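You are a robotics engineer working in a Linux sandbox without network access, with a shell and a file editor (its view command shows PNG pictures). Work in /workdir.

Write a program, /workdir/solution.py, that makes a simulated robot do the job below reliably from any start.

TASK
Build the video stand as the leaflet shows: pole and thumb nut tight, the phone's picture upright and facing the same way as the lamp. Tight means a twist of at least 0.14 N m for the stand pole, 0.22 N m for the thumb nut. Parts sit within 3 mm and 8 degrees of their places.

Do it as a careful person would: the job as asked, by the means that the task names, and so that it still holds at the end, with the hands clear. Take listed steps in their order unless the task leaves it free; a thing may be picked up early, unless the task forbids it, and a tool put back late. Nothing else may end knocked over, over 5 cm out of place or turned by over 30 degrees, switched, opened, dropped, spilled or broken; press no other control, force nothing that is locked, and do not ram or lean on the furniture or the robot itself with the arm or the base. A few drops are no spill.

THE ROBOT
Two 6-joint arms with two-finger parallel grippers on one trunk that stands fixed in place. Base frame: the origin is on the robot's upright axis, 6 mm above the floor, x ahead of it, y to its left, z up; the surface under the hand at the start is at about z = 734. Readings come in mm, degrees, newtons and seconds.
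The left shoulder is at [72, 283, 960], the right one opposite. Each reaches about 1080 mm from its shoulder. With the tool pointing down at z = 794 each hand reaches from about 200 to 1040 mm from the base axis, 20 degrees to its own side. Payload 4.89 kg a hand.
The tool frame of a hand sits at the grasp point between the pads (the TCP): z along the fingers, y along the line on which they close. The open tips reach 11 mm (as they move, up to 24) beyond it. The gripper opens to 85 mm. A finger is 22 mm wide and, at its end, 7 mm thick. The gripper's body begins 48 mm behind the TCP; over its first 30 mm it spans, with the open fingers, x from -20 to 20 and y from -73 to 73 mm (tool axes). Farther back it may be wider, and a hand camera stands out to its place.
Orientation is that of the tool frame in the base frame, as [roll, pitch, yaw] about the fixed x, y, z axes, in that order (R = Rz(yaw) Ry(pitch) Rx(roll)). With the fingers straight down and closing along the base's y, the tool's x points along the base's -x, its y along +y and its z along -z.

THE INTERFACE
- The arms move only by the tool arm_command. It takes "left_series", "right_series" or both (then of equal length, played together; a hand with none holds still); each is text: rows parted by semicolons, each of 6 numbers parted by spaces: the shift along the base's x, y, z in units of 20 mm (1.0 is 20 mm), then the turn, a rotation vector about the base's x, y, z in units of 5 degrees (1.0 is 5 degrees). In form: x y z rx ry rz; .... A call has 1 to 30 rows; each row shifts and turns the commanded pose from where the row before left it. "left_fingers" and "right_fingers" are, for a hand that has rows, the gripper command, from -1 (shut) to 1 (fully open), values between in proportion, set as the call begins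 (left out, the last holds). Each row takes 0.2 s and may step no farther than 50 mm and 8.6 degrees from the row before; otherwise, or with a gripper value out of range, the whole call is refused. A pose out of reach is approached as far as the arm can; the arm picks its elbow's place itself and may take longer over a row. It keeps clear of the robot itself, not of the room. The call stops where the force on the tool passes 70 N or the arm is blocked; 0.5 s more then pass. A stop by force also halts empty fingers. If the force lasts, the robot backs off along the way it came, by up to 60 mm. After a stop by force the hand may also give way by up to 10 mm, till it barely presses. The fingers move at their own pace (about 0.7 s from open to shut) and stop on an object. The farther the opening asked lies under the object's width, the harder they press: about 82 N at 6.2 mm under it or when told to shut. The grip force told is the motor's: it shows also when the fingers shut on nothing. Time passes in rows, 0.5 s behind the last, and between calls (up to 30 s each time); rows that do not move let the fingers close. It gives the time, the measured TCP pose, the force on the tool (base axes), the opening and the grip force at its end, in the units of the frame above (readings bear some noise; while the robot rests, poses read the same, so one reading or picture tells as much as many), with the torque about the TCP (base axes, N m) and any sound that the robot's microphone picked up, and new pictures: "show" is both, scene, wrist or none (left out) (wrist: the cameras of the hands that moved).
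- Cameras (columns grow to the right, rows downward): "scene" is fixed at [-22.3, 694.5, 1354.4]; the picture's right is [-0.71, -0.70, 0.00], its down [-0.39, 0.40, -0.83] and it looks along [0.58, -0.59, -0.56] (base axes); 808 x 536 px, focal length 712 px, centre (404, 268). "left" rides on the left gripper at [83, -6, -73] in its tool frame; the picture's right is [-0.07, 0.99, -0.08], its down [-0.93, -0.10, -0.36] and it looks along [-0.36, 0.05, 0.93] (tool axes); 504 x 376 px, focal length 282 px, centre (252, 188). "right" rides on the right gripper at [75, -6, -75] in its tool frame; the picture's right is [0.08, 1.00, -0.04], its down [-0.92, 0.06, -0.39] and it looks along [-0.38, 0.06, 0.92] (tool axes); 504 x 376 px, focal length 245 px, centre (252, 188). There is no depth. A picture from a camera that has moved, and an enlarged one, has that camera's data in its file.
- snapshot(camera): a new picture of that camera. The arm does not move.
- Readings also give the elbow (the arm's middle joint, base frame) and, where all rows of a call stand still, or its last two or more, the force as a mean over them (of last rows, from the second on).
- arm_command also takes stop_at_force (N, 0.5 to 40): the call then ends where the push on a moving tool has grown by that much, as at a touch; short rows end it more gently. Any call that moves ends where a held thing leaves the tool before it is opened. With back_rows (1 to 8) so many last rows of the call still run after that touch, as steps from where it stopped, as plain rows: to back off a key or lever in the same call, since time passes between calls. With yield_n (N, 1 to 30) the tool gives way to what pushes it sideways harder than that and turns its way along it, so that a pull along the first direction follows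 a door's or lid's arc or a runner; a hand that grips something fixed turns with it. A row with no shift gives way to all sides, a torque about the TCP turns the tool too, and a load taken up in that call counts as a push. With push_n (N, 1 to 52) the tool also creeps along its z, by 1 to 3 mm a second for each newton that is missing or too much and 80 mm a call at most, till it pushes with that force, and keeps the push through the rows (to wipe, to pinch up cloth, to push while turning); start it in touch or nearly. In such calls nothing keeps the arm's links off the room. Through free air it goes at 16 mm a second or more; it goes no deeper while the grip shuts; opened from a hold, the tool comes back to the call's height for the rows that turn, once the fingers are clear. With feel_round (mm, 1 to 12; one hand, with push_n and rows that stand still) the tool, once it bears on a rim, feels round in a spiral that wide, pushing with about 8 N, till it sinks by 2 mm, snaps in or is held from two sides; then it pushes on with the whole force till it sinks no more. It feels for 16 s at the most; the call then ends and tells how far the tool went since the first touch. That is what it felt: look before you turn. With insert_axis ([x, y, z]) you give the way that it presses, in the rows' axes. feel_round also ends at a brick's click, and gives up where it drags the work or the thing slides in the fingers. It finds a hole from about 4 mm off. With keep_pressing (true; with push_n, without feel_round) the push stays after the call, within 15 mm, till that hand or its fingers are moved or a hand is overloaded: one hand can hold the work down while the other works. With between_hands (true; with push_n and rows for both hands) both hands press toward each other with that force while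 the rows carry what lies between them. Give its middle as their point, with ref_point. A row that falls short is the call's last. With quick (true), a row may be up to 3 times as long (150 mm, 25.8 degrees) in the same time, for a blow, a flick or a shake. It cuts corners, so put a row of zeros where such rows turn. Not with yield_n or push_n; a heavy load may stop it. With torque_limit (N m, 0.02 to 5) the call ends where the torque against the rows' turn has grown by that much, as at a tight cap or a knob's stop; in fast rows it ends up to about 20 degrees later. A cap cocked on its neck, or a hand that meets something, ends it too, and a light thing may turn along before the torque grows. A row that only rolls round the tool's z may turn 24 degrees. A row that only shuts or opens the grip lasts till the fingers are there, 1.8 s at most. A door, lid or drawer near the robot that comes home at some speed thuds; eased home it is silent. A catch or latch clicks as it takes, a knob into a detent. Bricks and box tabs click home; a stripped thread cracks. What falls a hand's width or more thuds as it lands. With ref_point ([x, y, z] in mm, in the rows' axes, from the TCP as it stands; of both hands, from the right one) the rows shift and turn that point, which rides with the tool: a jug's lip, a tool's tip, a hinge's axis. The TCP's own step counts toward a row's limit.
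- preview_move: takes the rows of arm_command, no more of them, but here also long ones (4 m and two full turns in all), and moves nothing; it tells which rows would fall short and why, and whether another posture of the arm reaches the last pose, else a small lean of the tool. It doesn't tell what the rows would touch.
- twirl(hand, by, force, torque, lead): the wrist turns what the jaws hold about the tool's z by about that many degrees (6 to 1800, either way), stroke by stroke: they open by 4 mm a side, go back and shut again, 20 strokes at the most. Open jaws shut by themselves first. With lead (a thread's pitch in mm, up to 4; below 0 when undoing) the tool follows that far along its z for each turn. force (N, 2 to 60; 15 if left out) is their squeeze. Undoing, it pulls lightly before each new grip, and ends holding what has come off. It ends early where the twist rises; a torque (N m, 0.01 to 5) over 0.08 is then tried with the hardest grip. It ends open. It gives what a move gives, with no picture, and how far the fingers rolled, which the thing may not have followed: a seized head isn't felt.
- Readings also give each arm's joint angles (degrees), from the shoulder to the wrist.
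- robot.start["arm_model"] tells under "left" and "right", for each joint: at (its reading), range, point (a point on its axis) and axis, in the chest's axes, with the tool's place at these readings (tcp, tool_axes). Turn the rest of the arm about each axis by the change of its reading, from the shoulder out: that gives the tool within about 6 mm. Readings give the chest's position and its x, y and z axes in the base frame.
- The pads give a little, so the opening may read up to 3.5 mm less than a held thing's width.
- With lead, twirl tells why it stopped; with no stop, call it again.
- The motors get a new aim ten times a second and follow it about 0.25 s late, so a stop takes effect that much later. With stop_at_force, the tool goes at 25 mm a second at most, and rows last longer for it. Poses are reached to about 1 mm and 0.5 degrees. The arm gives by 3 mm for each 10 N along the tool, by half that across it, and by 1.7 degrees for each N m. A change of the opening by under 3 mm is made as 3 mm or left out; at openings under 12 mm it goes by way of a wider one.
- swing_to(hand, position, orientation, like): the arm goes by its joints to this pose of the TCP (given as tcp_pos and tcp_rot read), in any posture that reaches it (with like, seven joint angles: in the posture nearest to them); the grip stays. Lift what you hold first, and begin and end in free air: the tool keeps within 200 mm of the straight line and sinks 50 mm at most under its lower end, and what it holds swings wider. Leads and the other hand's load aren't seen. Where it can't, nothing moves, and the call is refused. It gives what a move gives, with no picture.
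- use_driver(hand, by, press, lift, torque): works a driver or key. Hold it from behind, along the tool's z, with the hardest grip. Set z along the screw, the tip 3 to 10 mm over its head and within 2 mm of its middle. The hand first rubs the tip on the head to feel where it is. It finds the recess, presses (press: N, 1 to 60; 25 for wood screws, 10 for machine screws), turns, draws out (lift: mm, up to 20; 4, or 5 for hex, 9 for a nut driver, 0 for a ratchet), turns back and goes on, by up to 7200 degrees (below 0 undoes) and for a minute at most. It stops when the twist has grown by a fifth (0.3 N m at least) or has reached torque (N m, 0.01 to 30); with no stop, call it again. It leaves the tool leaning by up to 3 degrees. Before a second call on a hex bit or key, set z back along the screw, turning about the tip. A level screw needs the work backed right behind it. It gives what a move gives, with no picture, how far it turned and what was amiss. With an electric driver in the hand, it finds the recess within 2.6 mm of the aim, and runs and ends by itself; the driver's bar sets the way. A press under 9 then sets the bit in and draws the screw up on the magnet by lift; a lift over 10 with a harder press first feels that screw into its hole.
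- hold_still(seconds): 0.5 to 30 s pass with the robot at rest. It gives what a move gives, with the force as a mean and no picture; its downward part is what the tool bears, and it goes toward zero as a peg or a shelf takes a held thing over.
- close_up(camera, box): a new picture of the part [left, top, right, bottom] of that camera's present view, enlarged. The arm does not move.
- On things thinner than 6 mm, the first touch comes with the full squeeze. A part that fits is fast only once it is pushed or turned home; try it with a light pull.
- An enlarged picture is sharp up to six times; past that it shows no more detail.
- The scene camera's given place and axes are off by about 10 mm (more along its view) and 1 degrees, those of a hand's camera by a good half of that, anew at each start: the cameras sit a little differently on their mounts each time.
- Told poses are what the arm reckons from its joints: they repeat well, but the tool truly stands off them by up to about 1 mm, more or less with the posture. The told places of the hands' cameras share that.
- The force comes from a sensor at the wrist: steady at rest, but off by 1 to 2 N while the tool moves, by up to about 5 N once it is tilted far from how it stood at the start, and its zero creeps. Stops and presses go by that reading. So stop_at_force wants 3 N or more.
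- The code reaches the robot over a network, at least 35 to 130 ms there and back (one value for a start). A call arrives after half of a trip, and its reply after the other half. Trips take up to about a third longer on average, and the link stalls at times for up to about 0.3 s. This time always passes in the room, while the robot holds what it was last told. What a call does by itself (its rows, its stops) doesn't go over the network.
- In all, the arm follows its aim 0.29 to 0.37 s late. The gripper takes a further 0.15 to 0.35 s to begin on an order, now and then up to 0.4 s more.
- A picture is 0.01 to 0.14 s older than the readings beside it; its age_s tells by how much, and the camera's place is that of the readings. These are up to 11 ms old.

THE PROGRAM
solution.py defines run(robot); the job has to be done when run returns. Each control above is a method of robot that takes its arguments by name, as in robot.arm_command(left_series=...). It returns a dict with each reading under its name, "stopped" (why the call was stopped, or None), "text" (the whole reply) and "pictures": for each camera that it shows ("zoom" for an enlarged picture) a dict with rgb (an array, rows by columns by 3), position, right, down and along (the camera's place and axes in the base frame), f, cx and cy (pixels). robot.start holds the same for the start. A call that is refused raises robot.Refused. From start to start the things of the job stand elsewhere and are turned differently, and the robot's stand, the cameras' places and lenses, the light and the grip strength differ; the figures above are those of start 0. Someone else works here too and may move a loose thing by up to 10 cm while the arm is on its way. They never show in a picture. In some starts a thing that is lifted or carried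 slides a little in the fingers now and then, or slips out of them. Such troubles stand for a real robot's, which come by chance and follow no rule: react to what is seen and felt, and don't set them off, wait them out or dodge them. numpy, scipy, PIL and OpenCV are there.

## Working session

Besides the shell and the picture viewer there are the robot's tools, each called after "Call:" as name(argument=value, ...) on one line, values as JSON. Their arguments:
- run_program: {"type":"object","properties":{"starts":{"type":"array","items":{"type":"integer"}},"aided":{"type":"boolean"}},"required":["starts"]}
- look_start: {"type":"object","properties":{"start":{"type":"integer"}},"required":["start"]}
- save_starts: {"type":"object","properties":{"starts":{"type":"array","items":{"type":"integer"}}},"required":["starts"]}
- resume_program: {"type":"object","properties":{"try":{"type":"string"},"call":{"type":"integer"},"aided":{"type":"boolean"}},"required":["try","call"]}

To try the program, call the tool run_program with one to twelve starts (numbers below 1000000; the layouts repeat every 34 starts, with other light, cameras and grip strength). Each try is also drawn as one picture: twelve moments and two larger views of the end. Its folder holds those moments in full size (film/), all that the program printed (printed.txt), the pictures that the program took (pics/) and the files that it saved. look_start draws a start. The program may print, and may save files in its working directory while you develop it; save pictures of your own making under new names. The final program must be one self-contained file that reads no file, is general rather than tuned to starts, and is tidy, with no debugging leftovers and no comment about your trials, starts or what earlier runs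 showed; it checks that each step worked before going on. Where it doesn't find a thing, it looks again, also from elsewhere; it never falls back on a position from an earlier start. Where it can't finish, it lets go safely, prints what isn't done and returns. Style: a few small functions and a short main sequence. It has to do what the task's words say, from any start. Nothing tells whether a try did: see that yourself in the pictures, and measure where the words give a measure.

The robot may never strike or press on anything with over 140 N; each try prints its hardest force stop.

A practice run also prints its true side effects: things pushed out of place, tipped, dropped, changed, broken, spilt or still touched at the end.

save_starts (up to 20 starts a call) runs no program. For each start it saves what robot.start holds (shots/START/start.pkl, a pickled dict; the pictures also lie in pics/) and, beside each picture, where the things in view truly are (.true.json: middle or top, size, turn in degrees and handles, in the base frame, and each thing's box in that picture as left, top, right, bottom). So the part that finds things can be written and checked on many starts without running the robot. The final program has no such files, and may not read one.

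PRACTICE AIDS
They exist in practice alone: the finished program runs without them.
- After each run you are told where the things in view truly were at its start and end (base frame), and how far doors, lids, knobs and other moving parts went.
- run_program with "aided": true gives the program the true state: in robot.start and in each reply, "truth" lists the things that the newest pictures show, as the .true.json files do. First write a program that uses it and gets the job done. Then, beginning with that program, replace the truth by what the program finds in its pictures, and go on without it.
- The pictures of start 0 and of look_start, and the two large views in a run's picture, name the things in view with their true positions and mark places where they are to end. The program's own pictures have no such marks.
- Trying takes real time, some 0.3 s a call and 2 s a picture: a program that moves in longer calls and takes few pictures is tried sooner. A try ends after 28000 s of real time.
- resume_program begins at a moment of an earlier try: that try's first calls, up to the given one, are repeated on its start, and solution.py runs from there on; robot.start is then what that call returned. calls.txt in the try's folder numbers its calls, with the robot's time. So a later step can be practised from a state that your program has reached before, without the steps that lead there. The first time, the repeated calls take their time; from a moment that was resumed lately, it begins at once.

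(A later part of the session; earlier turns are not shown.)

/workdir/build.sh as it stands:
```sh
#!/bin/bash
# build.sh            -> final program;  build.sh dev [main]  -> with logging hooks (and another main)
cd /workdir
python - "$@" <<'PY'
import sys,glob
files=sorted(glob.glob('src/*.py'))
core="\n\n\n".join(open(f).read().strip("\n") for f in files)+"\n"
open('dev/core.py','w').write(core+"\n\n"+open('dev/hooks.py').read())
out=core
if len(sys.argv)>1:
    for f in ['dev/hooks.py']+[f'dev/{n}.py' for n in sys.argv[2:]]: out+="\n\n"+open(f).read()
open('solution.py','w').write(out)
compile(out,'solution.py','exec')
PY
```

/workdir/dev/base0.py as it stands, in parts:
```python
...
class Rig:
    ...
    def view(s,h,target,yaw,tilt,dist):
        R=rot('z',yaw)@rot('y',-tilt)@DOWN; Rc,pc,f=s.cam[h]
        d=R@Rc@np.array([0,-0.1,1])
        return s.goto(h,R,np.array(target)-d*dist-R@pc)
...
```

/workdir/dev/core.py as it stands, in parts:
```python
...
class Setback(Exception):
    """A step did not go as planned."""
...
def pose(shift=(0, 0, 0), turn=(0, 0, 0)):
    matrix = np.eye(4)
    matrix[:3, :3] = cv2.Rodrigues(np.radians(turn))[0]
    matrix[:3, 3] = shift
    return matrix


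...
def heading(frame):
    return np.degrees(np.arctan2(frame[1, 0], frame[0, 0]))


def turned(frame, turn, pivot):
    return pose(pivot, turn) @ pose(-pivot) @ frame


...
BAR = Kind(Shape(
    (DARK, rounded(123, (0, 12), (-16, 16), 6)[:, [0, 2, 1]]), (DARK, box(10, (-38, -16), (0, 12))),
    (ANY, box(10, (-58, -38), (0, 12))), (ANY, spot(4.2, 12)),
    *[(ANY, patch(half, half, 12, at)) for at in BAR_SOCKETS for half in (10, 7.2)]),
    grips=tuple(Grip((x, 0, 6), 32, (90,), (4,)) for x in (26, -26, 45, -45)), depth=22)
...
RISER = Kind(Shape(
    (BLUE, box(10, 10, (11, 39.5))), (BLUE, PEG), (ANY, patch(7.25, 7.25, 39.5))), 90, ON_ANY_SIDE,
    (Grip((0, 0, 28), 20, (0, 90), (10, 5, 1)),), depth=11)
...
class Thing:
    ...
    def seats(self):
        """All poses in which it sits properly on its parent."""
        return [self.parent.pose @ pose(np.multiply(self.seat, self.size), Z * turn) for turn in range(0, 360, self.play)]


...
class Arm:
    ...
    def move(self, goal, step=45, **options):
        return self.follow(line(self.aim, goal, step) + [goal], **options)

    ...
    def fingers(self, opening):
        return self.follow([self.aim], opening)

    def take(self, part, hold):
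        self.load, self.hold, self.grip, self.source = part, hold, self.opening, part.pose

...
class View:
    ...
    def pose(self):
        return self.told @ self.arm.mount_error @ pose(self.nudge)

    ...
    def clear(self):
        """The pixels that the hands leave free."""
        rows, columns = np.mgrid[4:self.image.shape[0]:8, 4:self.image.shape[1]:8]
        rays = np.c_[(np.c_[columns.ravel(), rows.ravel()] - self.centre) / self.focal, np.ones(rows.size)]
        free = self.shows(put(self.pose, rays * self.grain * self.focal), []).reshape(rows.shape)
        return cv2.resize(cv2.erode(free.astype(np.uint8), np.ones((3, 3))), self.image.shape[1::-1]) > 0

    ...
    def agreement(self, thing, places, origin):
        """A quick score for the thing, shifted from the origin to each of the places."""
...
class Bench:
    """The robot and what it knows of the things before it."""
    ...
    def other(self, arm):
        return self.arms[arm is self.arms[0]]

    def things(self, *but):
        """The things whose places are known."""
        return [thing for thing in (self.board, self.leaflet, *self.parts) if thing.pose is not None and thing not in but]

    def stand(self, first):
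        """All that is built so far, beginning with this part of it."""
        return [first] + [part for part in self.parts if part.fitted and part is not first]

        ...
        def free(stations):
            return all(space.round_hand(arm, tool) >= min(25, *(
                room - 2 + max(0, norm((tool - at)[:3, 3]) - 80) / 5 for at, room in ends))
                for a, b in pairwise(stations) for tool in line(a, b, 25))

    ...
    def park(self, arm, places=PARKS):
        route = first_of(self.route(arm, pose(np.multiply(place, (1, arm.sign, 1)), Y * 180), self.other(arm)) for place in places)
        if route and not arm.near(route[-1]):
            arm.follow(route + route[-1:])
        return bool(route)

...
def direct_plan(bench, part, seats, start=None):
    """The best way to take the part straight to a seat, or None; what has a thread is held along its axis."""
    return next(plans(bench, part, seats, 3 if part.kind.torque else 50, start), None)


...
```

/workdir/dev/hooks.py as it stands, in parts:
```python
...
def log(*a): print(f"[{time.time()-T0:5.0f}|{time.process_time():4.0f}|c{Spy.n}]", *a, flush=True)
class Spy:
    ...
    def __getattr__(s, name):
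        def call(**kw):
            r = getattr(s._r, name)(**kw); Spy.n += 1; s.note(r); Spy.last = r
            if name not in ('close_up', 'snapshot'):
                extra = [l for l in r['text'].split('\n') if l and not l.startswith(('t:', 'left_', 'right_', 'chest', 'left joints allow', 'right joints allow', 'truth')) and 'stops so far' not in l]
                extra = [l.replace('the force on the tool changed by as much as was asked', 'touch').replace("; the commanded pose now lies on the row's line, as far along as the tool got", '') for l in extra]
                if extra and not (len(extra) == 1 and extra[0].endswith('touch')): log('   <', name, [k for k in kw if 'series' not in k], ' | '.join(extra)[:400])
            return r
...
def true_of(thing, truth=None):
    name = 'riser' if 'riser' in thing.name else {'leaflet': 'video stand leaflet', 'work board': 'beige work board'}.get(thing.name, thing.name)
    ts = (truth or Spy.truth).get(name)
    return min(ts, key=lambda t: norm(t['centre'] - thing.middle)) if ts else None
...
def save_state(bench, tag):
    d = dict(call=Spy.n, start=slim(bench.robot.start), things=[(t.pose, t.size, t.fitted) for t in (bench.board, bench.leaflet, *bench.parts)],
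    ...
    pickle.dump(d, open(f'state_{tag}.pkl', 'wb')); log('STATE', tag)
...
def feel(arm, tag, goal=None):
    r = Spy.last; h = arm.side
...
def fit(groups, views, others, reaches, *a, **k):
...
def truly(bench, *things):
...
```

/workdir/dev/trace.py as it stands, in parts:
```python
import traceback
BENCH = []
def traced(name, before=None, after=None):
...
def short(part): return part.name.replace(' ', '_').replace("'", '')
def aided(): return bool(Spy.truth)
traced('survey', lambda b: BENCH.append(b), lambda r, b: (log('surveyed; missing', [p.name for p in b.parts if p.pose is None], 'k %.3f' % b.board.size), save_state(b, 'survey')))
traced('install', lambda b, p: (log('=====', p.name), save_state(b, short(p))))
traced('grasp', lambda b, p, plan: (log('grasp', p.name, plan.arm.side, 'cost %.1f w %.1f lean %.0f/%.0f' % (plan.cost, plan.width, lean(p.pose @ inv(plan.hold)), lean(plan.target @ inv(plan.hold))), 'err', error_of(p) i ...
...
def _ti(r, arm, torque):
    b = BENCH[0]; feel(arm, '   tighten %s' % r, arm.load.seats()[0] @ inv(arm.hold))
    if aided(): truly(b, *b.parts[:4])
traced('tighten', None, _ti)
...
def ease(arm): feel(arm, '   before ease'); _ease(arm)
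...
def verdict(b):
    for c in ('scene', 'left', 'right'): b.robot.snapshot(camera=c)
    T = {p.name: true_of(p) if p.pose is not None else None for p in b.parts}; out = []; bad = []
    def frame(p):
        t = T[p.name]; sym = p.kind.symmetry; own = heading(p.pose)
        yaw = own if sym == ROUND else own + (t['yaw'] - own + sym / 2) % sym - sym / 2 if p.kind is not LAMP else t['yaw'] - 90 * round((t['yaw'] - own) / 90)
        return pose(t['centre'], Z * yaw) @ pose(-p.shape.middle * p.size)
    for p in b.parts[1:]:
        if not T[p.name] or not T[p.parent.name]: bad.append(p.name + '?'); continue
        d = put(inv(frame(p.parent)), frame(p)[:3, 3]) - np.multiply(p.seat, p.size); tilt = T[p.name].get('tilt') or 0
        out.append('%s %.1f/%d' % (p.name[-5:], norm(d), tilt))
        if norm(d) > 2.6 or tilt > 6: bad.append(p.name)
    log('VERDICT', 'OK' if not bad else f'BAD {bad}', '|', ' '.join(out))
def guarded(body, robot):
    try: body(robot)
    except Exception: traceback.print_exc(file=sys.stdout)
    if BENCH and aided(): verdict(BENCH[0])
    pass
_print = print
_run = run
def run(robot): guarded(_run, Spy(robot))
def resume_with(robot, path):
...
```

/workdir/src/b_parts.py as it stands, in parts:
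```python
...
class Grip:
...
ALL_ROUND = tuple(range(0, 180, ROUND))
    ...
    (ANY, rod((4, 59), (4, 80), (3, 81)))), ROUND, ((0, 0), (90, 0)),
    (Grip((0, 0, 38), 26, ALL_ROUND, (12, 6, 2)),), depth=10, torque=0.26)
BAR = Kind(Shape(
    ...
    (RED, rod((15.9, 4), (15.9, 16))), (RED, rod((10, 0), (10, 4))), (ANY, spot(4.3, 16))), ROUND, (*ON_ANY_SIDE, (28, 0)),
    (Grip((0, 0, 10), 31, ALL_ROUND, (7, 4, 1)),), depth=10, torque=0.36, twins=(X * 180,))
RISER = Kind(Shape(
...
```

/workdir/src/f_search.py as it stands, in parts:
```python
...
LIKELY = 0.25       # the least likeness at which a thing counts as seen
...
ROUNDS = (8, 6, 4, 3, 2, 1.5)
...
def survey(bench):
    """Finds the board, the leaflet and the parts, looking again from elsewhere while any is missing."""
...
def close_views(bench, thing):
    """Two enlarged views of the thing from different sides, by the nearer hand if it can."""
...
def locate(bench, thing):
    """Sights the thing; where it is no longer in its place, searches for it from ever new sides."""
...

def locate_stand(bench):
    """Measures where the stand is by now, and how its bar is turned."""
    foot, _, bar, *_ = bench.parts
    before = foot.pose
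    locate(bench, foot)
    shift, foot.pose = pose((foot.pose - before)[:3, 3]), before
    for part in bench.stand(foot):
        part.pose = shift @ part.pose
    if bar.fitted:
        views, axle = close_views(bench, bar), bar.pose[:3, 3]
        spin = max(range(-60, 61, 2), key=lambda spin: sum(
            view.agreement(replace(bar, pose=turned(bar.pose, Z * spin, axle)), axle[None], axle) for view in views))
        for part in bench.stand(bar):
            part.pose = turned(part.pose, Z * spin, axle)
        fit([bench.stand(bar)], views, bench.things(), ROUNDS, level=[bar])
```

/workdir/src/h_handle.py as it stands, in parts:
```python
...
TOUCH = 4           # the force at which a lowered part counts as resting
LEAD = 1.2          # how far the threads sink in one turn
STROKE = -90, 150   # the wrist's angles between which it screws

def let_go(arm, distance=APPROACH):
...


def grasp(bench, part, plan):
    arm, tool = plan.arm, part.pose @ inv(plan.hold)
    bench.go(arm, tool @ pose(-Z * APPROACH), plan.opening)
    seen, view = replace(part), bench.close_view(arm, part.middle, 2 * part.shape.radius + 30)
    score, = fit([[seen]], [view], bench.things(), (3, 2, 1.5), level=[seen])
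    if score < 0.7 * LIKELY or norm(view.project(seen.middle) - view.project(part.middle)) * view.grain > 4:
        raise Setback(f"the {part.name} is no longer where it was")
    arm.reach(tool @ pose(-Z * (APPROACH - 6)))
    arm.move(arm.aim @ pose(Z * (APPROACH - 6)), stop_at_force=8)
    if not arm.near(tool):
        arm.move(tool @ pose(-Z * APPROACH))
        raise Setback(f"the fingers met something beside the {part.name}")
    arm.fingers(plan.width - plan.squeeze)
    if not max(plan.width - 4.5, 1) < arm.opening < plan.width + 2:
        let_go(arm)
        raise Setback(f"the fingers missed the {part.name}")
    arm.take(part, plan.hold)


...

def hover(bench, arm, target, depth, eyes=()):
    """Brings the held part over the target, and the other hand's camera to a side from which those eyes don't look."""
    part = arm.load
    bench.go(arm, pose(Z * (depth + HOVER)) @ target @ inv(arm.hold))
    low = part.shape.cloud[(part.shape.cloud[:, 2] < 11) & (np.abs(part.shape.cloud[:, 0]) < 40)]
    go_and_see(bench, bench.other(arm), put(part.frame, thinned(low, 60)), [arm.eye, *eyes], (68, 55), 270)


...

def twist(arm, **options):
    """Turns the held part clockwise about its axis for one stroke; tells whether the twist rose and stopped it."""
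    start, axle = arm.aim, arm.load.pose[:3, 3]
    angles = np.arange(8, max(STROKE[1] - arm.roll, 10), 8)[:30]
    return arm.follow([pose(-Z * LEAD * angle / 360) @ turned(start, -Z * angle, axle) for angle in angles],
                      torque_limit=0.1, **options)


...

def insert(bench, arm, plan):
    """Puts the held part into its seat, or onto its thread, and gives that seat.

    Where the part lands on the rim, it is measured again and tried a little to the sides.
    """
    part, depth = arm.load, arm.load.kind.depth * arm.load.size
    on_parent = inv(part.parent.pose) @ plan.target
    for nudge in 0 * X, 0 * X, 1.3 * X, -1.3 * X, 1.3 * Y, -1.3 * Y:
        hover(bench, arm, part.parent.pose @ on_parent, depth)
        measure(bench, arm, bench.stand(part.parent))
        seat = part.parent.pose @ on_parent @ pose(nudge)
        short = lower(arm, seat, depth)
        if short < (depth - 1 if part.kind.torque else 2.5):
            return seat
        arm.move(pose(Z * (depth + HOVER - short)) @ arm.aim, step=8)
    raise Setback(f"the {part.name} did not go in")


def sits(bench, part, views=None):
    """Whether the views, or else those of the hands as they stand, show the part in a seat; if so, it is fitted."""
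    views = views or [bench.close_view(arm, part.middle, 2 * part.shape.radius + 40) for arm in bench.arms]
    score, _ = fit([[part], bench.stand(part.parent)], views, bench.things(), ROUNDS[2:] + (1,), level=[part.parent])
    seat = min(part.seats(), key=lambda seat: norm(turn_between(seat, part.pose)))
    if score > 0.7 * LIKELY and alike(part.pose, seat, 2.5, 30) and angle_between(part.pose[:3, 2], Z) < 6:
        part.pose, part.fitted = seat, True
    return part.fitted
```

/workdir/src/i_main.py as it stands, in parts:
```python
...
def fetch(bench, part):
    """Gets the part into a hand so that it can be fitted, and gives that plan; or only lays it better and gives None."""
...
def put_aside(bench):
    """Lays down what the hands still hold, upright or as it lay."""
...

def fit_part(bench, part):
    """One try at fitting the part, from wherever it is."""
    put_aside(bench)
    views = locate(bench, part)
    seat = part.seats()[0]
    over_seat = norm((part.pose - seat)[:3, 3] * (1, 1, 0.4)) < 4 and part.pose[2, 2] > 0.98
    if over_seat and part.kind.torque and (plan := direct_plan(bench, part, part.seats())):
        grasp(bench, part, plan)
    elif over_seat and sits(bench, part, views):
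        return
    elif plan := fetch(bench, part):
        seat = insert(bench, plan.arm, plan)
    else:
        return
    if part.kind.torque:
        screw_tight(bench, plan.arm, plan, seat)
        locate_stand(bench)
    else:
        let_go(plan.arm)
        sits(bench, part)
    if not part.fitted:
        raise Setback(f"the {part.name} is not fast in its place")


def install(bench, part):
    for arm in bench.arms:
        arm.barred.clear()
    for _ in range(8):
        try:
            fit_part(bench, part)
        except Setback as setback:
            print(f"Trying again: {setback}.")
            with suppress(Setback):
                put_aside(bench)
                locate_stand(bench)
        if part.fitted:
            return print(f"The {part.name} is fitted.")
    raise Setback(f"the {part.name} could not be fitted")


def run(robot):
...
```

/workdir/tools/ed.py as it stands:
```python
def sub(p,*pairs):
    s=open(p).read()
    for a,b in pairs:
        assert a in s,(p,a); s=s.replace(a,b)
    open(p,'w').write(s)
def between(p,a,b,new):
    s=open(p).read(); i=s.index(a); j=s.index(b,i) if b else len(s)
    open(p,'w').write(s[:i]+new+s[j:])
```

```bash
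cd /workdir && python - <<'E'
import sys; sys.path.insert(0,'tools')
from ed import *
p='src/h_handle.py'
sub(p,("LEAD = 1.2          # how far the threads sink in one turn\n",""),
("""    arm.fingers(plan.width - plan.squeeze)
    if not max(plan.width - 4.5, 1) < arm.opening < plan.width + 2:
        let_go(arm)
        raise Setback(f"the fingers missed the {part.name}")
    arm.take(part, plan.hold)
""","    close_on(part, plan)\n"),
("def grasp(bench",'''def close_on(part, plan):
    arm = plan.arm
    arm.fingers(plan.width - plan.squeeze)
    if not max(plan.width - 4.5, 1) < arm.opening < plan.width + 2:
        let_go(arm)
        raise Setback(f"the fingers missed the {part.name}")
    arm.take(part, plan.hold)


def grasp(bench'''),
("part.pose, part.fitted = seat, True","part.pose, part.fitted = seat if part.kind is BAR else part.seats()[0], True"))
between(p,'def twist(','def insert(','''def twist(arm):
    """Turns the held part clockwise about its axis for one stroke; tells whether the twist rose and stopped it."""
    start, axle = arm.aim, (arm.aim @ arm.hold)[:3, 3]
    angles = np.arange(8, max(STROKE[1] - arm.roll, 10), 8)[:30]
    stopped = arm.follow([turned(start, -Z * angle, axle) for angle in angles], torque_limit=0.1, push_n=6)
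    arm.ease()
    return stopped


def tighten(arm, torque):
    """Turns on bit by bit, pressing so that the foot stays put; tells whether the twist has reached the torque."""
    slack, felt = arm.moment[2], 0
    for _ in range(50):
        arm.follow([arm.aim @ pose(turn=Z * 1)] * 2, push_n=22)
        felt = arm.moment[2] - slack
        if felt > torque:
            break
    arm.ease()
    return felt > torque


def take_new_grip(part, plan, seat):
    arm, arm.load = plan.arm, None
    arm.fingers(plan.opening)
    arm.follow([arm.aim @ pose(turn=Z * angle) for angle in np.linspace(0, STROKE[0] - arm.roll, 13)])
    arm.move(pose(seat[:3, 3], Z * heading(arm.aim @ plan.hold)) @ inv(plan.hold))
    close_on(part, plan)


def screw_tight(bench, part, plan, seat):
    """Runs the held part down its thread, tightens it and lets go; tells whether it got tight."""
    tight = False
    bench.park(bench.other(plan.arm))
    for stroke in range(15):
        stopped = twist(plan.arm)
        take_new_grip(part, plan, seat)
        if tight := (stopped or stroke > 11) and tighten(plan.arm, part.kind.torque):
            break
    let_go(plan.arm)
    return tight


''')
sub('src/i_main.py',("""        screw_tight(bench, plan.arm, plan, seat)
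""","""        if screw_tight(bench, part, plan, seat):
            part.pose, part.fitted = part.seats()[0], True
"""))
sub('dev/trace.py',("    log('VERDICT'","""    for p in b.parts[8], b.parts[13]:
        if T[p.name] and T['cross bar']:
            d = (T[p.name]['yaw'] - T['cross bar']['yaw'] + 180) % 360 - 180; out.append('yaw %d' % d)
            if abs(d) > 5: bad.append(p.name + ' yaw')
    out.append('turns %s' % [T[n] and T[n].get('yaw') for n in ('stand foot', 'stand pole', 'thumb nut')] + ' were %s' % TIGHT[-1:])
    log('VERDICT'"""),
("    if aided(): truly(b, *b.parts[:4])","    if aided(): truly(b, *b.parts[:4]); TIGHT.append([(true_of(b.parts[i]) or {}).get('yaw') for i in (0, 1, 3)])"),
("BENCH = []","BENCH = []; TIGHT = []"))
E
cat > dev/main_x.py <<'E'
_follow = Arm.follow
def follow(arm, poses, opening=None, **o):
    r = _follow(arm, poses, opening, **o)
    if 'push_n' in o:
        b = BENCH[0]; feel(arm, '      roll %.1f' % arm.roll)
        if o['push_n'] > 10 or r: b.robot.snapshot(camera=arm.side); log('         ', [(true_of(b.parts[i]) or {}).get('yaw') for i in (0, 1, 3)])
    return r
Arm.follow = follow
_i = install
def install(b, p):
    if p.kind is RISER: raise Setback('enough')
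    _i(b, p)
def run(robot): resume_with(robot, '/workdir/runs/020_start16/state_stand_pole.pkl')
E
./build.sh dev trace main_x; grep -A12 -e "===== phone cr" -e "===== video" runs/020_start3/printed.txt | cut -c1-200
```

```text
[  799| 130|c409] ===== phone cradle
[  799| 130|c409] STATE phone_cradle
[  806| 130|c415]    sight phone cradle 2 views [0.6 0.5 0.7 0.2 0. ]
[  809| 131|c416] grasp phone cradle left cost 2.9 w 17.0 lean 0/0 err [0.6 0.5 0.7 0.2 0. ]
[  812| 131|c419]    fit grasp phone cradle 0.62 moved [-0.2 -0.2  0.1] [0. 0. 0.]
[  817| 131|c425]    held d [ 0.3  0.2 -0.1] F [-0.2, 0.3, 0.0] M [-0.04, -0.03, 0.01] open 17.2 60.6
[  831| 132|c432]    fit measure phone cradle 0.59 moved [-0.3  0.7  0.6] [0.9 0.4 0. ] cross bar 0.52 moved [-0.  -0.1  0.1] [ 0.  -0.   0.1]
[  839| 132|c437]    lowered 8.6 d [-0.1  0.7  8.6] F [-0.6, 0.3, -0.9] M [0.0, -0.04, 0.01] open 17.2 60.4
[  848| 133|c444]    fit measure phone cradle 0.60 moved [ 0.1 -0.3 -0.1] [-0.5 -0.5 -0. ] cross bar 0.51 moved [0.2 0.  0. ] [ 0. -0. -0.]
[  856| 133|c449]    lowered 0.2 d [-0.2  0.3  0.2] F [-0.4, 0.3, 0.3] M [0.02, -0.02, 0.04] open 17.2 60.6
[  860| 134|c453]    fit sits phone cradle 0.68 moved [ 0.2  0.3 -0.2] [ 0.4 -0.  -0.2] cross bar 0.51 moved [-0.   0.2 -0.1] [ 0. -0. -0.]
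The phone cradle is fitted.
[  860| 134|c453] ===== microphone holder
--
[  912| 138|c486] ===== video lamp
[  912| 138|c486] STATE video_lamp
[  919| 138|c492]    sight video lamp 2 views [ 0.3  0.3  1.2  0.  -0. ]
[  920| 139|c492] hand_over video lamp
[  924| 139|c493] grasp video lamp left cost 0.2 w 69.6 lean 3/45 err [ 0.3  0.3  1.2  0.  -0. ]
[  928| 139|c496]    fit grasp video lamp 0.53 moved [ 0.  -0.5 -0.6] [0. 0. 0.]
[  931| 139|c499]    held d [ 0.3 -0.9  0.1] F [-1.1, 0.0, 0.5] M [-0.02, -0.11, 0.04] open 69.6 75.6
[  944| 139|c506]    fit measure video lamp 0.54 moved [-0.1 -0.7  0.7] [-1.2  0.3 -0.1]
[  944| 139|c506] grasp video lamp right cost 1.0 w 11.9 lean 44/0 err [-0.3  1.2  1.1  0.  -0.9]
[  947| 140|c509]    fit grasp video lamp 0.53 moved [ 0.4 -0.1 -0.6] [-0.   0.  -0.6]
[  955| 140|c515]    held d [-1.  -0.9 -0. ] F [-1.0, -2.1, -0.1] M [-0.14, -0.13, -0.06] open 11.9 55.5
[  970| 140|c523]    fit measure video lamp 0.51 moved [ 0.4  0.1 -0.2] [-0.2  0.2 -0.7] lamp's riser 0.62 moved [-1.8  2.2 -0.1] [0.  0.  0.6]
[  979| 140|c526]    lowered -0.1 d [ 0.  -0.5 -0.1] F [0.0, -0.5, 3.7] M [-0.06, 0.1, 0.04] open 11.9 55.0
```

Call:
resume_program(try="020_start16", call=70, aided=true)

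```text
start 16: the program ran to its end; ended at 321 s after 106 calls; force stops 0; side effects: vr pole is still touched; picture: runs/021_start16/film.png
truly, at the start (base frame, mm): stand foot middle [470.0, 27.0, 772.0], turned -163.0 degrees; cross bar middle [348.0, 78.0, 764.0], turned 102.0 degrees; riser middle [285.0, 430.0, 756.0], turned -94.0 degrees; riser middle [476.0, -148.0, 778.0], turned 76.0 degrees; phone cradle middle [590.0, 201.0, 755.0], turned -94.0 degrees; demo phone middle [517.0, -156.0, 790.0], turned 98.0 degrees; video lamp middle [564.0, 377.0, 777.0], turned -164.0 degrees; amber diffuser middle [340.0, -110.0, 786.0], turned -96.0 degrees; lamp battery middle [560.0, -95.0, 787.0], turned -83.0 degrees; microphone holder middle [326.0, -224.0, 775.0], turned 41.0 degrees; microphone middle [493.0, -317.0, 778.0], turned 56.0 degrees; windscreen middle [401.0, -236.0, 776.0]; stand pole middle [474.0, 149.0, 771.0], turned -57.0 degrees; thumb nut middle [237.0, 185.0, 754.0], turned -30.0 degrees; beige work board middle [418.0, 68.0, 759.0], turned -84.0 degrees; video stand leaflet middle [754.0, 96.0, 879.0], turned -94.0 degrees
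truly, at the end (base frame, mm): stand foot middle [469.0, 27.0, 772.0], turned -163.0 degrees; cross bar middle [348.0, 78.0, 764.0], turned 102.0 degrees; riser middle [476.0, -148.0, 778.0], turned 76.0 degrees; phone cradle middle [590.0, 201.0, 755.0], turned -94.0 degrees; demo phone middle [517.0, -156.0, 790.0], turned 98.0 degrees; video lamp middle [564.0, 377.0, 777.0], turned -164.0 degrees; amber diffuser middle [323.0, -111.0, 771.0], turned -84.0 degrees; lamp battery middle [560.0, -95.0, 787.0], turned -83.0 degrees; microphone holder middle [326.0, -225.0, 775.0], turned 41.0 degrees; microphone middle [493.0, -317.0, 778.0], turned 56.0 degrees; windscreen middle [401.0, -236.0, 776.0]; stand pole middle [469.0, 27.0, 816.0], turned -35.0 degrees; thumb nut middle [237.0, 185.0, 754.0], turned -30.0 degrees; beige work board middle [418.0, 68.0, 759.0], turned -84.0 degrees; video stand leaflet middle [754.0, 96.0, 879.0], turned -94.0 degrees
  roll 149.8 d [469.3  27.  825.2] F [2.5, 2.7, 6.5] M [-0.05, 0.1, 0.03] open 25.7 44.8
[  289|   7|c166]    before ease d [469.3  27.  825.2] F [2.5, 2.7, 6.5] M [-0.05, 0.1, 0.03] open 25.7 44.8
[  299|   7|c172]    < arm_command ['torque_limit', 'push_n'] stopped in row 7 (left hand): the torque grew by the amount asked; the commanded pose is now the measured one
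[  299|   7|c172]       roll -51.1 d [468.3  26.8 825.4] F [0.6, -0.3, -0.3] M [0.02, 0.02, -0.11] open 25.1 44.9
[  300|   7|c173]           [-163.0, -35.0, -30.0]
Traceback (most recent call last):
  File "solution.py", line 1655, in guarded
    try: body(robot)
         ~~~~^^^^^^^
  File "solution.py", line 1512, in run
    install(bench, part)
    ~~~~~~~^^^^^^^^^^^^^
  File "solution.py", line 1666, in <lambda>
    globals()['install'] = lambda b, p: None if p.fitted else _install(b, p)
                                                              ~~~~~~~~^^^^^^
  File "solution.py", line 1685, in install
    _i(b, p)
    ~~^^^^^^
  File "solution.py", line 1611, in g
    r = f(*a, **k)
  File "solution.py", line 1495, in install
    fit_part(bench, part)
    ~~~~~~~~^^^^^^^^^^^^^
  File "solution.py", line 1480, in fit_part
    if screw_tight(bench, part, plan, seat):
       ~~~~~~~~~~~^^^^^^^^^^^^^^^^^^^^^^^^^
  File "solution.py", line 1391, in screw_tight
    stopped = twist(plan.arm)
  File "solution.py", line 1611, in g
    r = f(*a, **k)
  File "solution.py", line 1362, in twist
    arm.ease()
    ~~~~~~~~^^
  File "solution.py", line 1634, in ease
    def ease(arm): feel(arm, '   before ease'); _ease(arm)
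                   ~~~~^^^^^^^^^^^^^^^^^^^^^^^
  File "solution.py", line 1590, in feel
    log(tag, 'd', (arm.tool - goal)[:3, 3] if goal is not None else arm.tool[:3, 3], 'F', r[h + '_wrist_force'], 'M', r[h + '_moment'], 'open', r[h + '_opening'], r[h + '_grip_force'])
                                                                                          ~^^^^^^^^^^^^^^^^^^^^
KeyError: 'left_wrist_force'
[  301|   7|c176] VERDICT BAD ['cross bar', 'thumb nut', "lamp's riser", "microphone's riser", 'phone cradle', 'microphone holder', 'video lamp', 'microphone', 'amber diffuser', 'lamp battery', 'windscreen', 'demo phone', 'video lamp yaw'] |  pole 0.5/0 s bar 167.4/0 b nut 298.1/0 riser 463.5/90 riser 365.8/0 radle 246.4/90 older 171.1/0  lamp 282.2/25 phone 192.9/0 fuser 554.8/90 ttery 462.8/0 creen 125.3/0 phone 364.4/0 yaw 94 yaw -4 turns [-163.0, -35.0, -30.0] were []
```

```bash
cd /workdir && sed -i "s/s.note(r); Spy.last = r$/s.note(r); Spy.last = r if 'left_moment' in r else Spy.last/" dev/hooks.py && sed -i "/^_ease = /,/^Arm.ease/d" dev/trace.py && ./build.sh dev trace main_x; grep -e ' roll ' -e lowered runs/021_start16/printed.txt | cut -c1-150
```

```text
[  108|   5|c101]    lowered 0.8 d [-0.2 -0.1  0.7] F [2.7, 1.0, 1.6] M [0.07, 0.41, -0.25] open 25.1 45.5
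[  147|   7|c128]    lowered 5.8 d [-0.1  0.1  5.8] F [1.1, 1.8, -0.5] M [-0.32, 0.16, 0.02] open 25.7 50.3
[  163|   7|c130]       roll 147.8 d [469.3  27.6 831.5] F [1.8, 3.0, 6.0] M [0.34, 0.12, 0.03] open 25.7 50.4
[  185|   7|c136]       roll 149.8 d [469.6  27.6 825.1] F [0.6, 3.6, 5.2] M [-0.05, 0.08, 0.03] open 25.7 50.5
[  207|   7|c142]       roll 149.8 d [469.7  27.3 824.5] F [0.1, 3.7, 4.6] M [-0.01, 0.1, 0.02] open 25.1 45.0
[  225|   7|c148]       roll 149.9 d [469.9  27.  824.7] F [0.1, 3.4, 4.9] M [-0.02, 0.02, 0.03] open 25.7 45.3
[  246|   7|c154]       roll 149.7 d [469.8  27.  824.3] F [2.4, 1.8, 4.3] M [0.03, 0.03, 0.03] open 25.7 45.0
[  270|   7|c160]       roll 142.3 d [469.8  27.2 824.4] F [2.2, 3.0, 6.6] M [-0.03, 0.05, 0.03] open 25.1 45.5
[  289|   7|c166]       roll 149.8 d [469.3  27.  825.2] F [2.5, 2.7, 6.5] M [-0.05, 0.1, 0.03] open 25.7 44.8
[  299|   7|c172]       roll -51.1 d [468.3  26.8 825.4] F [0.6, -0.3, -0.3] M [0.02, 0.02, -0.11] open 25.1 44.9
```

Call:
resume_program(try="020_start16", call=70, aided=true)

```text
start 16: the program ran to its end; ended at 650 s after 285 calls; force stops 0; side effects: none; picture: runs/022_start16/film.png
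truly, at the start (base frame, mm): stand foot middle [470.0, 27.0, 772.0], turned -163.0 degrees; cross bar middle [348.0, 78.0, 764.0], turned 102.0 degrees; riser middle [285.0, 430.0, 756.0], turned -94.0 degrees; riser middle [476.0, -148.0, 778.0], turned 76.0 degrees; phone cradle middle [590.0, 201.0, 755.0], turned -94.0 degrees; demo phone middle [517.0, -156.0, 790.0], turned 98.0 degrees; video lamp middle [564.0, 377.0, 777.0], turned -164.0 degrees; amber diffuser middle [340.0, -110.0, 786.0], turned -96.0 degrees; lamp battery middle [560.0, -95.0, 787.0], turned -83.0 degrees; microphone holder middle [326.0, -224.0, 775.0], turned 41.0 degrees; microphone middle [493.0, -317.0, 778.0], turned 56.0 degrees; windscreen middle [401.0, -236.0, 776.0]; stand pole middle [474.0, 149.0, 771.0], turned -57.0 degrees; thumb nut middle [237.0, 185.0, 754.0], turned -30.0 degrees; beige work board middle [418.0, 68.0, 759.0], turned -84.0 degrees; video stand leaflet middle [754.0, 96.0, 879.0], turned -94.0 degrees
truly, at the end (base frame, mm): stand foot middle [471.0, 27.0, 772.0], turned -164.0 degrees; cross bar middle [453.0, 37.0, 841.0], turned -119.0 degrees; riser middle [285.0, 430.0, 756.0], turned -94.0 degrees; riser middle [476.0, -148.0, 778.0], turned 76.0 degrees; phone cradle middle [590.0, 201.0, 755.0], turned -94.0 degrees; demo phone middle [518.0, -156.0, 790.0], turned 98.0 degrees; video lamp middle [564.0, 377.0, 777.0], turned -164.0 degrees; amber diffuser middle [322.0, -111.0, 771.0], turned -84.0 degrees; lamp battery middle [560.0, -95.0, 787.0], turned -83.0 degrees; microphone holder middle [326.0, -225.0, 775.0], turned 41.0 degrees; microphone middle [493.0, -317.0, 778.0], turned 56.0 degrees; windscreen middle [401.0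, -236.0, 776.0]; stand pole middle [471.0, 27.0, 816.0], turned -46.0 degrees; thumb nut middle [471.0, 27.0, 854.0], turned -102.0 degrees
-89.4 d [470.2  26.6 876.7] F [-2.2, 1.9, 21.8] M [0.04, -0.01, 0.15] open 30.7 40.4
[  592|  13|c321]           [-164.0, -41.0, -90.0]
[  594|  13|c322]       roll -88.9 d [470.2  26.5 874.7] F [-1.6, 1.6, 19.6] M [0.04, 0.02, 0.26] open 30.1 36.1
[  595|  13|c323]           [-164.0, -46.0, -96.0]
[  598|  13|c324]       roll -87.9 d [470.1  26.5 874.6] F [-2.3, 1.4, 21.2] M [0.13, 0.06, 0.26] open 29.4 35.9
[  598|  13|c325]           [-164.0, -46.0, -97.0]
[  601|  13|c326]       roll -86.9 d [470.2  26.5 874.6] F [-2.1, 2.0, 21.0] M [0.05, -0.06, 0.33] open 29.4 36.0
[  601|  13|c327]           [-164.0, -46.0, -98.0]
[  604|  13|c328]       roll -85.9 d [470.1  26.5 874.5] F [-2.0, 1.9, 21.0] M [0.06, 0.06, 0.37] open 29.4 35.7
[  605|  13|c329]           [-164.0, -46.0, -100.0]
[  607|  13|c330]       roll -85.0 d [470.1  26.4 874.5] F [-2.1, 2.0, 21.3] M [-0.03, 0.01, 0.39] open 29.4 35.6
[  608|  13|c331]           [-164.0, -46.0, -100.0]
[  610|  13|c332]       roll -84.0 d [470.1  26.6 874.4] F [-2.0, 1.9, 21.2] M [0.08, 0.05, 0.38] open 29.4 35.7
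[  611|  13|c333]           [-164.0, -46.0, -101.0]
[  613|  13|c334]       roll -83.1 d [470.2  26.5 874.3] F [-2.5, 2.4, 22.9] M [-0.02, 0.0, 0.4] open 29.4 35.9
[  614|  13|c335]           [-164.0, -46.0, -102.0]
[  617|  13|c336]    tighten True d [ 0.5 -0.6 -1.9] F [1.1, -0.3, 6.9] M [-0.03, -0.01, 0.24] open 29.4 35.8
[  618|  13|c337]    TRUE d foot [471.0, 27.0, 772.0] y-164.0 t0 [758.0, 786.0]; d pole [471.0, 27.0, 816.0] y-46.0 t0 [776.0, 856.0]; ss bar [453.0, 37.0, 840.0] y-119.0 t0 [834.0, 846.0]; mb nut [471.0, 27.0, 854.0] y-102.0 t0 [846.0, 862.0];
[  628|  14|c345]    sight stand foot 2 views [-0.7  0.2  0.7  0.   0. ]
[  634|  15|c351]    fit locate_stand cross bar 0.51 moved [ 0.4 -0.6  0. ] [-0.   0.  -1.2]
The thumb nut is fitted.
Stopped: enough. Not fitted: lamp's riser, microphone's riser, phone cradle, microphone holder, video lamp, microphone, amber diffuser, lamp battery, windscreen, demo phone
[  638|  15|c355] VERDICT BAD ["lamp's riser", "microphone's riser", 'phone cradle', 'microphone holder', 'video lamp', 'microphone', 'amber diffuser', 'lamp battery', 'windscreen', 'demo phone', 'video lamp yaw', 'demo phone yaw'] |  pole 0.5/0 s bar 0.7/0 b nut 0.3/0 riser 404.1/90 riser 126.8/0 radle 240.6/90 older 171.1/0  lamp 282.2/25 phone 192.9/0 fuser 555.2/90 ttery 462.8/0 creen 125.3/0 phone 364.2/0 yaw -45 yaw -143 turns [-164.0, -46.0, -102.0] were [[-164.0, -46.0, -102.0]]
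```

```bash
cd /workdir && grep -e ' roll ' -e lowered -e '           \[' -e tighten runs/022_start16/printed.txt | cut -c18-150 | awk '/^ +\[/{printf "%s",$0; next}{printf "\n%s",$0}' | sed 's/  */ /g' | tail -n +9
```

```text
 roll 149.5 d [469.1 27.5 824.2] F [0.1, 3.5, 5.0] M [0.0, 0.06, 0.03] open 25.1 45.3
 roll 141.8 d [469.7 27.4 824.3] F [-0.1, 3.5, 5.1] M [-0.05, 0.03, 0.03] open 25.7 50.6
 roll -72.3 d [468.7 27. 825.7] F [-0.2, 0.3, 0.2] M [-0.03, -0.07, -0.1] open 25.7 45.6 [-163.0, -34.0, -30.0]
 twist stopped roll -72 d [-0.7 -0.4 -0.4] F [-0.2, 0.2, 0.0] M [-0.02, -0.07, -0.06] open 25.7 44.5
 roll -89.3 d [469.5 27.7 825.6] F [-5.7, 4.2, 23.8] M [0.08, 0.16, 0.13] open 25.7 45.7 [-163.0, -35.0, -30.0]
 roll -88.3 d [469.5 27.6 825.6] F [-5.8, 3.6, 21.6] M [0.11, 0.07, 0.14] open 25.7 45.6 [-163.0, -36.0, -30.0]
 roll -87.5 d [469.5 27.6 825.6] F [-4.8, 3.4, 21.8] M [0.12, 0.2, 0.14] open 25.7 46.1 [-163.0, -37.0, -30.0]
 roll -86.2 d [469.6 27.6 825.6] F [-4.9, 3.9, 21.8] M [0.07, 0.19, 0.14] open 25.7 45.4 [-163.0, -38.0, -30.0]
 roll -85.4 d [469.6 27.6 825.6] F [-5.2, 3.6, 21.9] M [0.12, 0.16, 0.15] open 25.7 45.1 [-163.0, -39.0, -30.0]
 roll -84.4 d [469.6 27.5 825.6] F [-5.3, 3.5, 21.7] M [0.12, 0.12, 0.16] open 25.7 45.3 [-163.0, -40.0, -30.0]
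 roll -83.4 d [469.7 27.5 825.6] F [-5.2, 3.9, 22.0] M [0.04, 0.15, 0.15] open 25.7 45.6 [-163.0, -41.0, -30.0]
 roll -82.4 d [469.7 27.5 825.6] F [-5.1, 3.8, 21.9] M [0.08, 0.15, 0.16] open 25.7 45.5 [-163.0, -42.0, -30.0]
 roll -81.4 d [469.7 27.4 825.6] F [-6.2, 4.3, 24.1] M [0.08, 0.11, 0.16] open 25.7 45.4 [-163.0, -43.0, -30.0]
 roll -80.4 d [469.8 27.4 825.6] F [-5.5, 3.6, 21.3] M [0.1, 0.11, 0.16] open 25.7 44.8 [-163.0, -44.0, -30.0]
 roll -79.5 d [469.8 27.4 825.5] F [-6.0, 3.5, 24.0] M [0.19, 0.11, 0.16] open 25.7 45.1 [-163.0, -45.0, -30.0]
 roll -78.8 d [469.8 27.4 825.5] F [-5.6, 3.2, 21.9] M [0.15, 0.09, 0.27] open 25.7 45.1 [-163.0, -45.0, -30.0]
 roll -78.2 d [469.8 27.3 825.5] F [-5.7, 3.1, 21.5] M [0.13, 0.07, 0.52] open 25.7 45.3 [-163.0, -45.0, -30.0]
 tighten True d [ 0.4 -0.1 -0.6] F [-2.5, 0.4, 7.0] M [0.12, -0.02, 0.47] open 25.7 45.5
 lowered 0.8 d [-0.2 -0.1 0.7] F [-0.1, 0.1, 0.1] M [0.0, -0.01, 0.02] open 31.9 56.0
 lowered 6.9 d [0.2 0. 6.9] F [-0.1, 0.0, 0.6] M [0.02, 0.06, 0.02] open 30.4 44.3
 roll 140.8 d [469.9 26.9 883.4] F [-1.5, -1.9, 6.1] M [0.03, 0.07, 0.05] open 29.4 34.3
 roll 142.4 d [469.2 26.8 874.3] F [-2.3, -1.1, 5.0] M [-0.18, -0.15, 0.04] open 29.4 33.4
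 roll 141.8 d [468.9 26.9 874. ] F [-1.6, -2.1, 6.8] M [-0.03, 0.15, 0.05] open 29.4 33.8
 roll 142.1 d [469.3 27.2 875.1] F [-7.1, -1.9, 7.4] M [-0.24, 0.03, 0.04] open 29.4 33.6
 roll 141.6 d [469.5 27.4 875.3] F [-5.4, 0.1, 5.5] M [-0.25, 0.01, 0.05] open 29.1 34.2
 roll 141.8 d [468.9 27.5 875.1] F [-5.4, 0.7, 5.4] M [-0.2, 0.11, 0.04] open 29.4 34.5
 roll 142.0 d [470.1 27.6 874.2] F [-4.2, 2.9, 5.5] M [-0.25, 0.11, 0.04] open 29.4 35.0
 roll 141.9 d [470.6 27.6 874.1] F [-2.0, 1.8, 6.6] M [-0.08, -0.01, 0.04] open 29.1 34.4
 roll 36.7 d [470.1 28.5 875.8] F [0.7, -0.2, 0.9] M [0.02, -0.06, -0.11] open 29.1 34.3 [-164.0, -40.0, -89.0]
 twist stopped roll 36 d [ 0.6 1.3 -0.4] F [0.0, -0.4, 0.2] M [0.05, -0.1, -0.07] open 29.1 34.9
 roll -89.4 d [470.2 26.6 876.7] F [-2.2, 1.9, 21.8] M [0.04, -0.01, 0.15] open 30.7 40.4 [-164.0, -41.0, -90.0]
 roll -88.9 d [470.2 26.5 874.7] F [-1.6, 1.6, 19.6] M [0.04, 0.02, 0.26] open 30.1 36.1 [-164.0, -46.0, -96.0]
 roll -87.9 d [470.1 26.5 874.6] F [-2.3, 1.4, 21.2] M [0.13, 0.06, 0.26] open 29.4 35.9 [-164.0, -46.0, -97.0]
 roll -86.9 d [470.2 26.5 874.6] F [-2.1, 2.0, 21.0] M [0.05, -0.06, 0.33] open 29.4 36.0 [-164.0, -46.0, -98.0]
 roll -85.9 d [470.1 26.5 874.5] F [-2.0, 1.9, 21.0] M [0.06, 0.06, 0.37] open 29.4 35.7 [-164.0, -46.0, -100.0]
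 roll -85.0 d [470.1 26.4 874.5] F [-2.1, 2.0, 21.3] M [-0.03, 0.01, 0.39] open 29.4 35.6 [-164.0, -46.0, -100.0]
 roll -84.0 d [470.1 26.6 874.4] F [-2.0, 1.9, 21.2] M [0.08, 0.05, 0.38] open 29.4 35.7 [-164.0, -46.0, -101.0]
 roll -83.1 d [470.2 26.5 874.3] F [-2.5, 2.4, 22.9] M [-0.02, 0.0, 0.4] open 29.4 35.9 [-164.0, -46.0, -102.0]
 tighten True d [ 0.5 -0.6 -1.9] F [1.1, -0.3, 6.9] M [-0.03, -0.01, 0.24] open 29.4 35.8
```

```bash
cd /workdir && grep -A22 "===== thumb" runs/022_start16/printed.txt | cut -c1-200; grep -B3 -A3 -e Trying runs/021_start16/printed.txt | cut -c1-200
```

```text
[  321|  10|c237] ===== thumb nut
[  321|  10|c237] STATE thumb_nut
[  331|  11|c244]    sight thumb nut 2 views [-0.8  0.3  0.1  0.   0. ]
[  337|  12|c245] grasp thumb nut left cost 3.0 w 30.8 lean 0/0 err [-0.8  0.3  0.1  0.   0. ]
[  341|  12|c248]    fit grasp thumb nut 0.65 moved [-1.   0.3  1.6] [-0. -0. -1.]
[  344|  12|c251]    held d [-0.  -0.   1.8] F [-0.1, 0.3, -0.5] M [-0.05, -0.05, 0.01] open 30.7 45.0
[  357|  13|c258]    fit measure thumb nut 0.67 moved [ 0.5  0.5 -1.4] [ 0.9 -0.2 -2.3] stand pole 0.41 moved [0.4 0.1 0.1] [ 0.   0.  -2.2]
[  364|  13|c263]    lowered 6.9 d [0.2 0.  6.9] F [-0.1, 0.0, 0.6] M [0.02, 0.06, 0.02] open 30.4 44.3
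[  390|  13|c265]       roll 140.8 d [469.9  26.9 883.4] F [-1.5, -1.9, 6.1] M [0.03, 0.07, 0.05] open 29.4 34.3
[  418|  13|c271]       roll 142.4 d [469.2  26.8 874.3] F [-2.3, -1.1, 5.0] M [-0.18, -0.15, 0.04] open 29.4 33.4
[  442|  13|c277]       roll 141.8 d [468.9  26.9 874. ] F [-1.6, -2.1, 6.8] M [-0.03, 0.15, 0.05] open 29.4 33.8
[  464|  13|c283]       roll 142.1 d [469.3  27.2 875.1] F [-7.1, -1.9, 7.4] M [-0.24, 0.03, 0.04] open 29.4 33.6
[  486|  13|c289]       roll 141.6 d [469.5  27.4 875.3] F [-5.4, 0.1, 5.5] M [-0.25, 0.01, 0.05] open 29.1 34.2
[  510|  13|c295]       roll 141.8 d [468.9  27.5 875.1] F [-5.4, 0.7, 5.4] M [-0.2, 0.11, 0.04] open 29.4 34.5
[  538|  13|c301]       roll 142.0 d [470.1  27.6 874.2] F [-4.2, 2.9, 5.5] M [-0.25, 0.11, 0.04] open 29.4 35.0
[  563|  13|c307]       roll 141.9 d [470.6  27.6 874.1] F [-2.0, 1.8, 6.6] M [-0.08, -0.01, 0.04] open 29.1 34.4
[  580|  13|c313]    < arm_command ['torque_limit', 'push_n'] stopped in row 18 (left hand): the torque grew by the amount asked; the commanded pose is now the measured one
[  580|  13|c313]       roll 36.7 d [470.1  28.5 875.8] F [0.7, -0.2, 0.9] M [0.02, -0.06, -0.11] open 29.1 34.3
[  581|  13|c314]           [-164.0, -40.0, -89.0]
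[  583|  13|c315]    twist stopped roll 36 d [ 0.6  1.3 -0.4] F [0.0, -0.4, 0.2] M [0.05, -0.1, -0.07] open 29.1 34.9
[  591|  13|c320]       roll -89.4 d [470.2  26.6 876.7] F [-2.2, 1.9, 21.8] M [0.04, -0.01, 0.15] open 30.7 40.4
[  592|  13|c321]           [-164.0, -41.0, -90.0]
[  594|  13|c322]       roll -88.9 d [470.2  26.5 874.7] F [-1.6, 1.6, 19.6] M [0.04, 0.02, 0.26] open 30.1 36.1
```

```bash
cd /workdir && python - <<'E'
import sys; sys.path.insert(0,'tools')
from ed import *
p='src/h_handle.py'
between(p,'def tighten(','def insert(','''def tighten(arm, moment):
    """Turns on degree by degree, pressing so that the foot stays put; tells whether the wrist felt that moment."""
    for push in np.linspace(18, 36, 50):
        arm.follow([arm.aim @ pose(turn=Z)] * 2, push_n=push)
        if tight := arm.moment[2] > moment:
            break
    arm.ease()
    return tight


def take_new_grip(part, plan, seat):
    """Opens, rolls the wrist back and grips again; gives the moment that the wrist reads while it is free."""
    arm, arm.load = plan.arm, None
    arm.fingers(plan.opening)
    arm.follow([arm.aim @ pose(turn=Z * angle) for angle in np.linspace(0, STROKE[0] - arm.roll, 13)])
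    arm.move(pose(seat[:3, 3] + Z, Z * heading(arm.aim @ plan.hold)) @ inv(plan.hold))
    slack = arm.moment[2]
    close_on(part, plan)
    return slack


def screw_tight(bench, part, plan, seat):
    """Runs the held part down its thread, tightens it and lets go; tells whether it got tight."""
    bench.park(bench.other(plan.arm))
    for stroke in range(15):
        stopped = twist(plan.arm)
        slack = take_new_grip(part, plan, seat)
        if tight := (stopped or stroke > 11) and tighten(plan.arm, slack + part.kind.torque):
            break
    let_go(plan.arm)
    return tight


''')
sub(p,("def hover(bench, arm, target, depth, eyes=()):\n    \"\"\"Brings the held part over the target, and the other hand's camera to a side from which those eyes don't look.\"\"\"",
"def hover(bench, arm, target, depth):\n    \"\"\"Brings the held part over the target, and the other hand's camera to where it sees it from another side.\"\"\""),
("[arm.eye, *eyes]","[arm.eye]"))
sub('src/b_parts.py',("Grip((0, 0, 38), 26, ALL_ROUND, (12, 6, 2))","Grip((0, 0, 38), 26, ALL_ROUND, (12, 6, 2), squeeze=26)"),
("Grip((0, 0, 10), 31, ALL_ROUND, (7, 4, 1))","Grip((0, 0, 10), 31, ALL_ROUND, (5, 3, 1), squeeze=31)"),("torque=0.26","torque=0.24"))
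between('src/f_search.py','def locate_stand(',None,'''def locate_bar(bench, bar):
    """Measures the stand's place and turn by its bar; tells whether that is still about where it was."""
    views, axle = close_views(bench, bar), bar.pose[:3, 3]
    spin = max(range(-80, 81, 2), key=lambda spin: sum(
        view.agreement(replace(bar, pose=turned(bar.pose, Z * spin, axle)), axle[None], axle) for view in views) - abs(spin) / 20)
    for part in bench.stand(bar):
        part.pose = turned(part.pose, Z * spin, axle)
    return fit([bench.stand(bar)], views, bench.things(), ROUNDS, level=[bar])[0] > LIKELY


def locate_stand(bench):
    """Measures where the foot is by now, with all that is fitted to it."""
    foot, pole, bar, *_ = bench.parts
    if bar.fitted and locate_bar(bench, bar):
        return
    locate(bench, foot)
    for part in bench.stand(foot)[:0:-1]:
        part.pose = pose((pole.seats()[0] - pole.pose)[:3, 3]) @ part.pose
    if bar.fitted:
        locate_bar(bench, bar)
''')
between('src/i_main.py','def fit_part(',None,'''def fit_part(bench, part):
    """One try at fitting the part, from wherever it is. What is on its thread already is never lifted."""
    put_aside(bench)
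    views, seat = locate(bench, part), part.seats()[0]
    offset = min((part.middle - replace(part, pose=seat).middle for seat in part.seats()), key=norm)
    over_seat = norm(offset * (1, 1, 0.4)) < 4.5
    if over_seat and part.kind.torque:
        part.pose = pose(offset) @ seat
        if not (plan := direct_plan(bench, part, [seat])):
            raise Setback(f"no grip on the {part.name} is within reach")
        grasp(bench, part, plan)
    elif over_seat and sits(bench, part, views):
        return
    elif plan := fetch(bench, part):
        seat = insert(bench, plan.arm, plan)
    else:
        return
    if not part.kind.torque:
        let_go(plan.arm)
        sits(bench, part)
    elif screw_tight(bench, part, plan, seat):
        locate_stand(bench)
        part.pose = part.seats()[0]
        sits(bench, part, close_views(bench, part))
    if not part.fitted:
        raise Setback(f"the {part.name} is not fast in its place")


def install(bench, part):
    part.fitted = False
    for arm in bench.arms:
        arm.barred.clear()
    for _ in range(8):
        try:
            fit_part(bench, part)
        except (Setback, bench.robot.Refused) as setback:
            print(f"Trying again: {setback}.")
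            with suppress(Setback):
                put_aside(bench)
            locate_stand(bench)
        if part.fitted:
            return print(f"The {part.name} is in its place.")
    raise Setback(f"the {part.name} could not be fitted")


def run(robot):
    bench = Bench(robot)
    topmost = [part for part in bench.parts if not part.kind.torque and all(other.parent is not part for other in bench.parts)]
    try:
        survey(bench)
        locate_stand(bench)
        for part in bench.parts[1:] + topmost:
            install(bench, part)
        print("The video stand is built.")
    except (Setback, robot.Refused) as trouble:
        print(f"Stopped: {trouble}. Not fitted:", ", ".join(part.name for part in bench.parts if not part.fitted))
        with suppress(Setback):
            put_aside(bench)
    for arm in 2 * bench.arms:
        bench.park(arm)
''')
sub('dev/trace.py',("globals()['install'] = lambda b, p: None if p.fitted else _install(b, p)","done = [p for p in b.parts if p.fitted]; globals()['install'] = lambda b, p: done.remove(p) if p in done else _install(b, p)"),
("(log('=====', p.name), save_state(b, short(p)))","(log('=====', p.name), save_state(b, short(p) + '_again' * p.fitted))"),
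("    if BENCH and aided(): verdict(BENCH[0])\n    pass","    print(' ' * 1800)\n    if BENCH and aided(): verdict(BENCH[0])\n    print('EVENTS', ' '.join(EVENTS)[:600])"),
("_print = print\n","""_print = print; EVENTS = []
def print(*a, **k):
    if a and str(a[0]).startswith(('Trying', 'Stopped')): EVENTS.append(f'c{Spy.n} ' + a[0].replace('Trying again: ', ''))
    _print(*a, **k)
"""),
("traceback.print_exc(file=sys.stdout)","traceback.print_exc(file=sys.stdout); EVENTS.insert(0, 'CRASH')"),
("out.append('%s %.1f/%d' % (p.name[-5:], norm(d), tilt))","out += ['%s %.1f/%d' % (p.name[-5:], norm(d), tilt)] * bool(norm(d) > 1.9 or tilt > 2)"))
E
./build.sh dev trace
```

```text
(no output)
```

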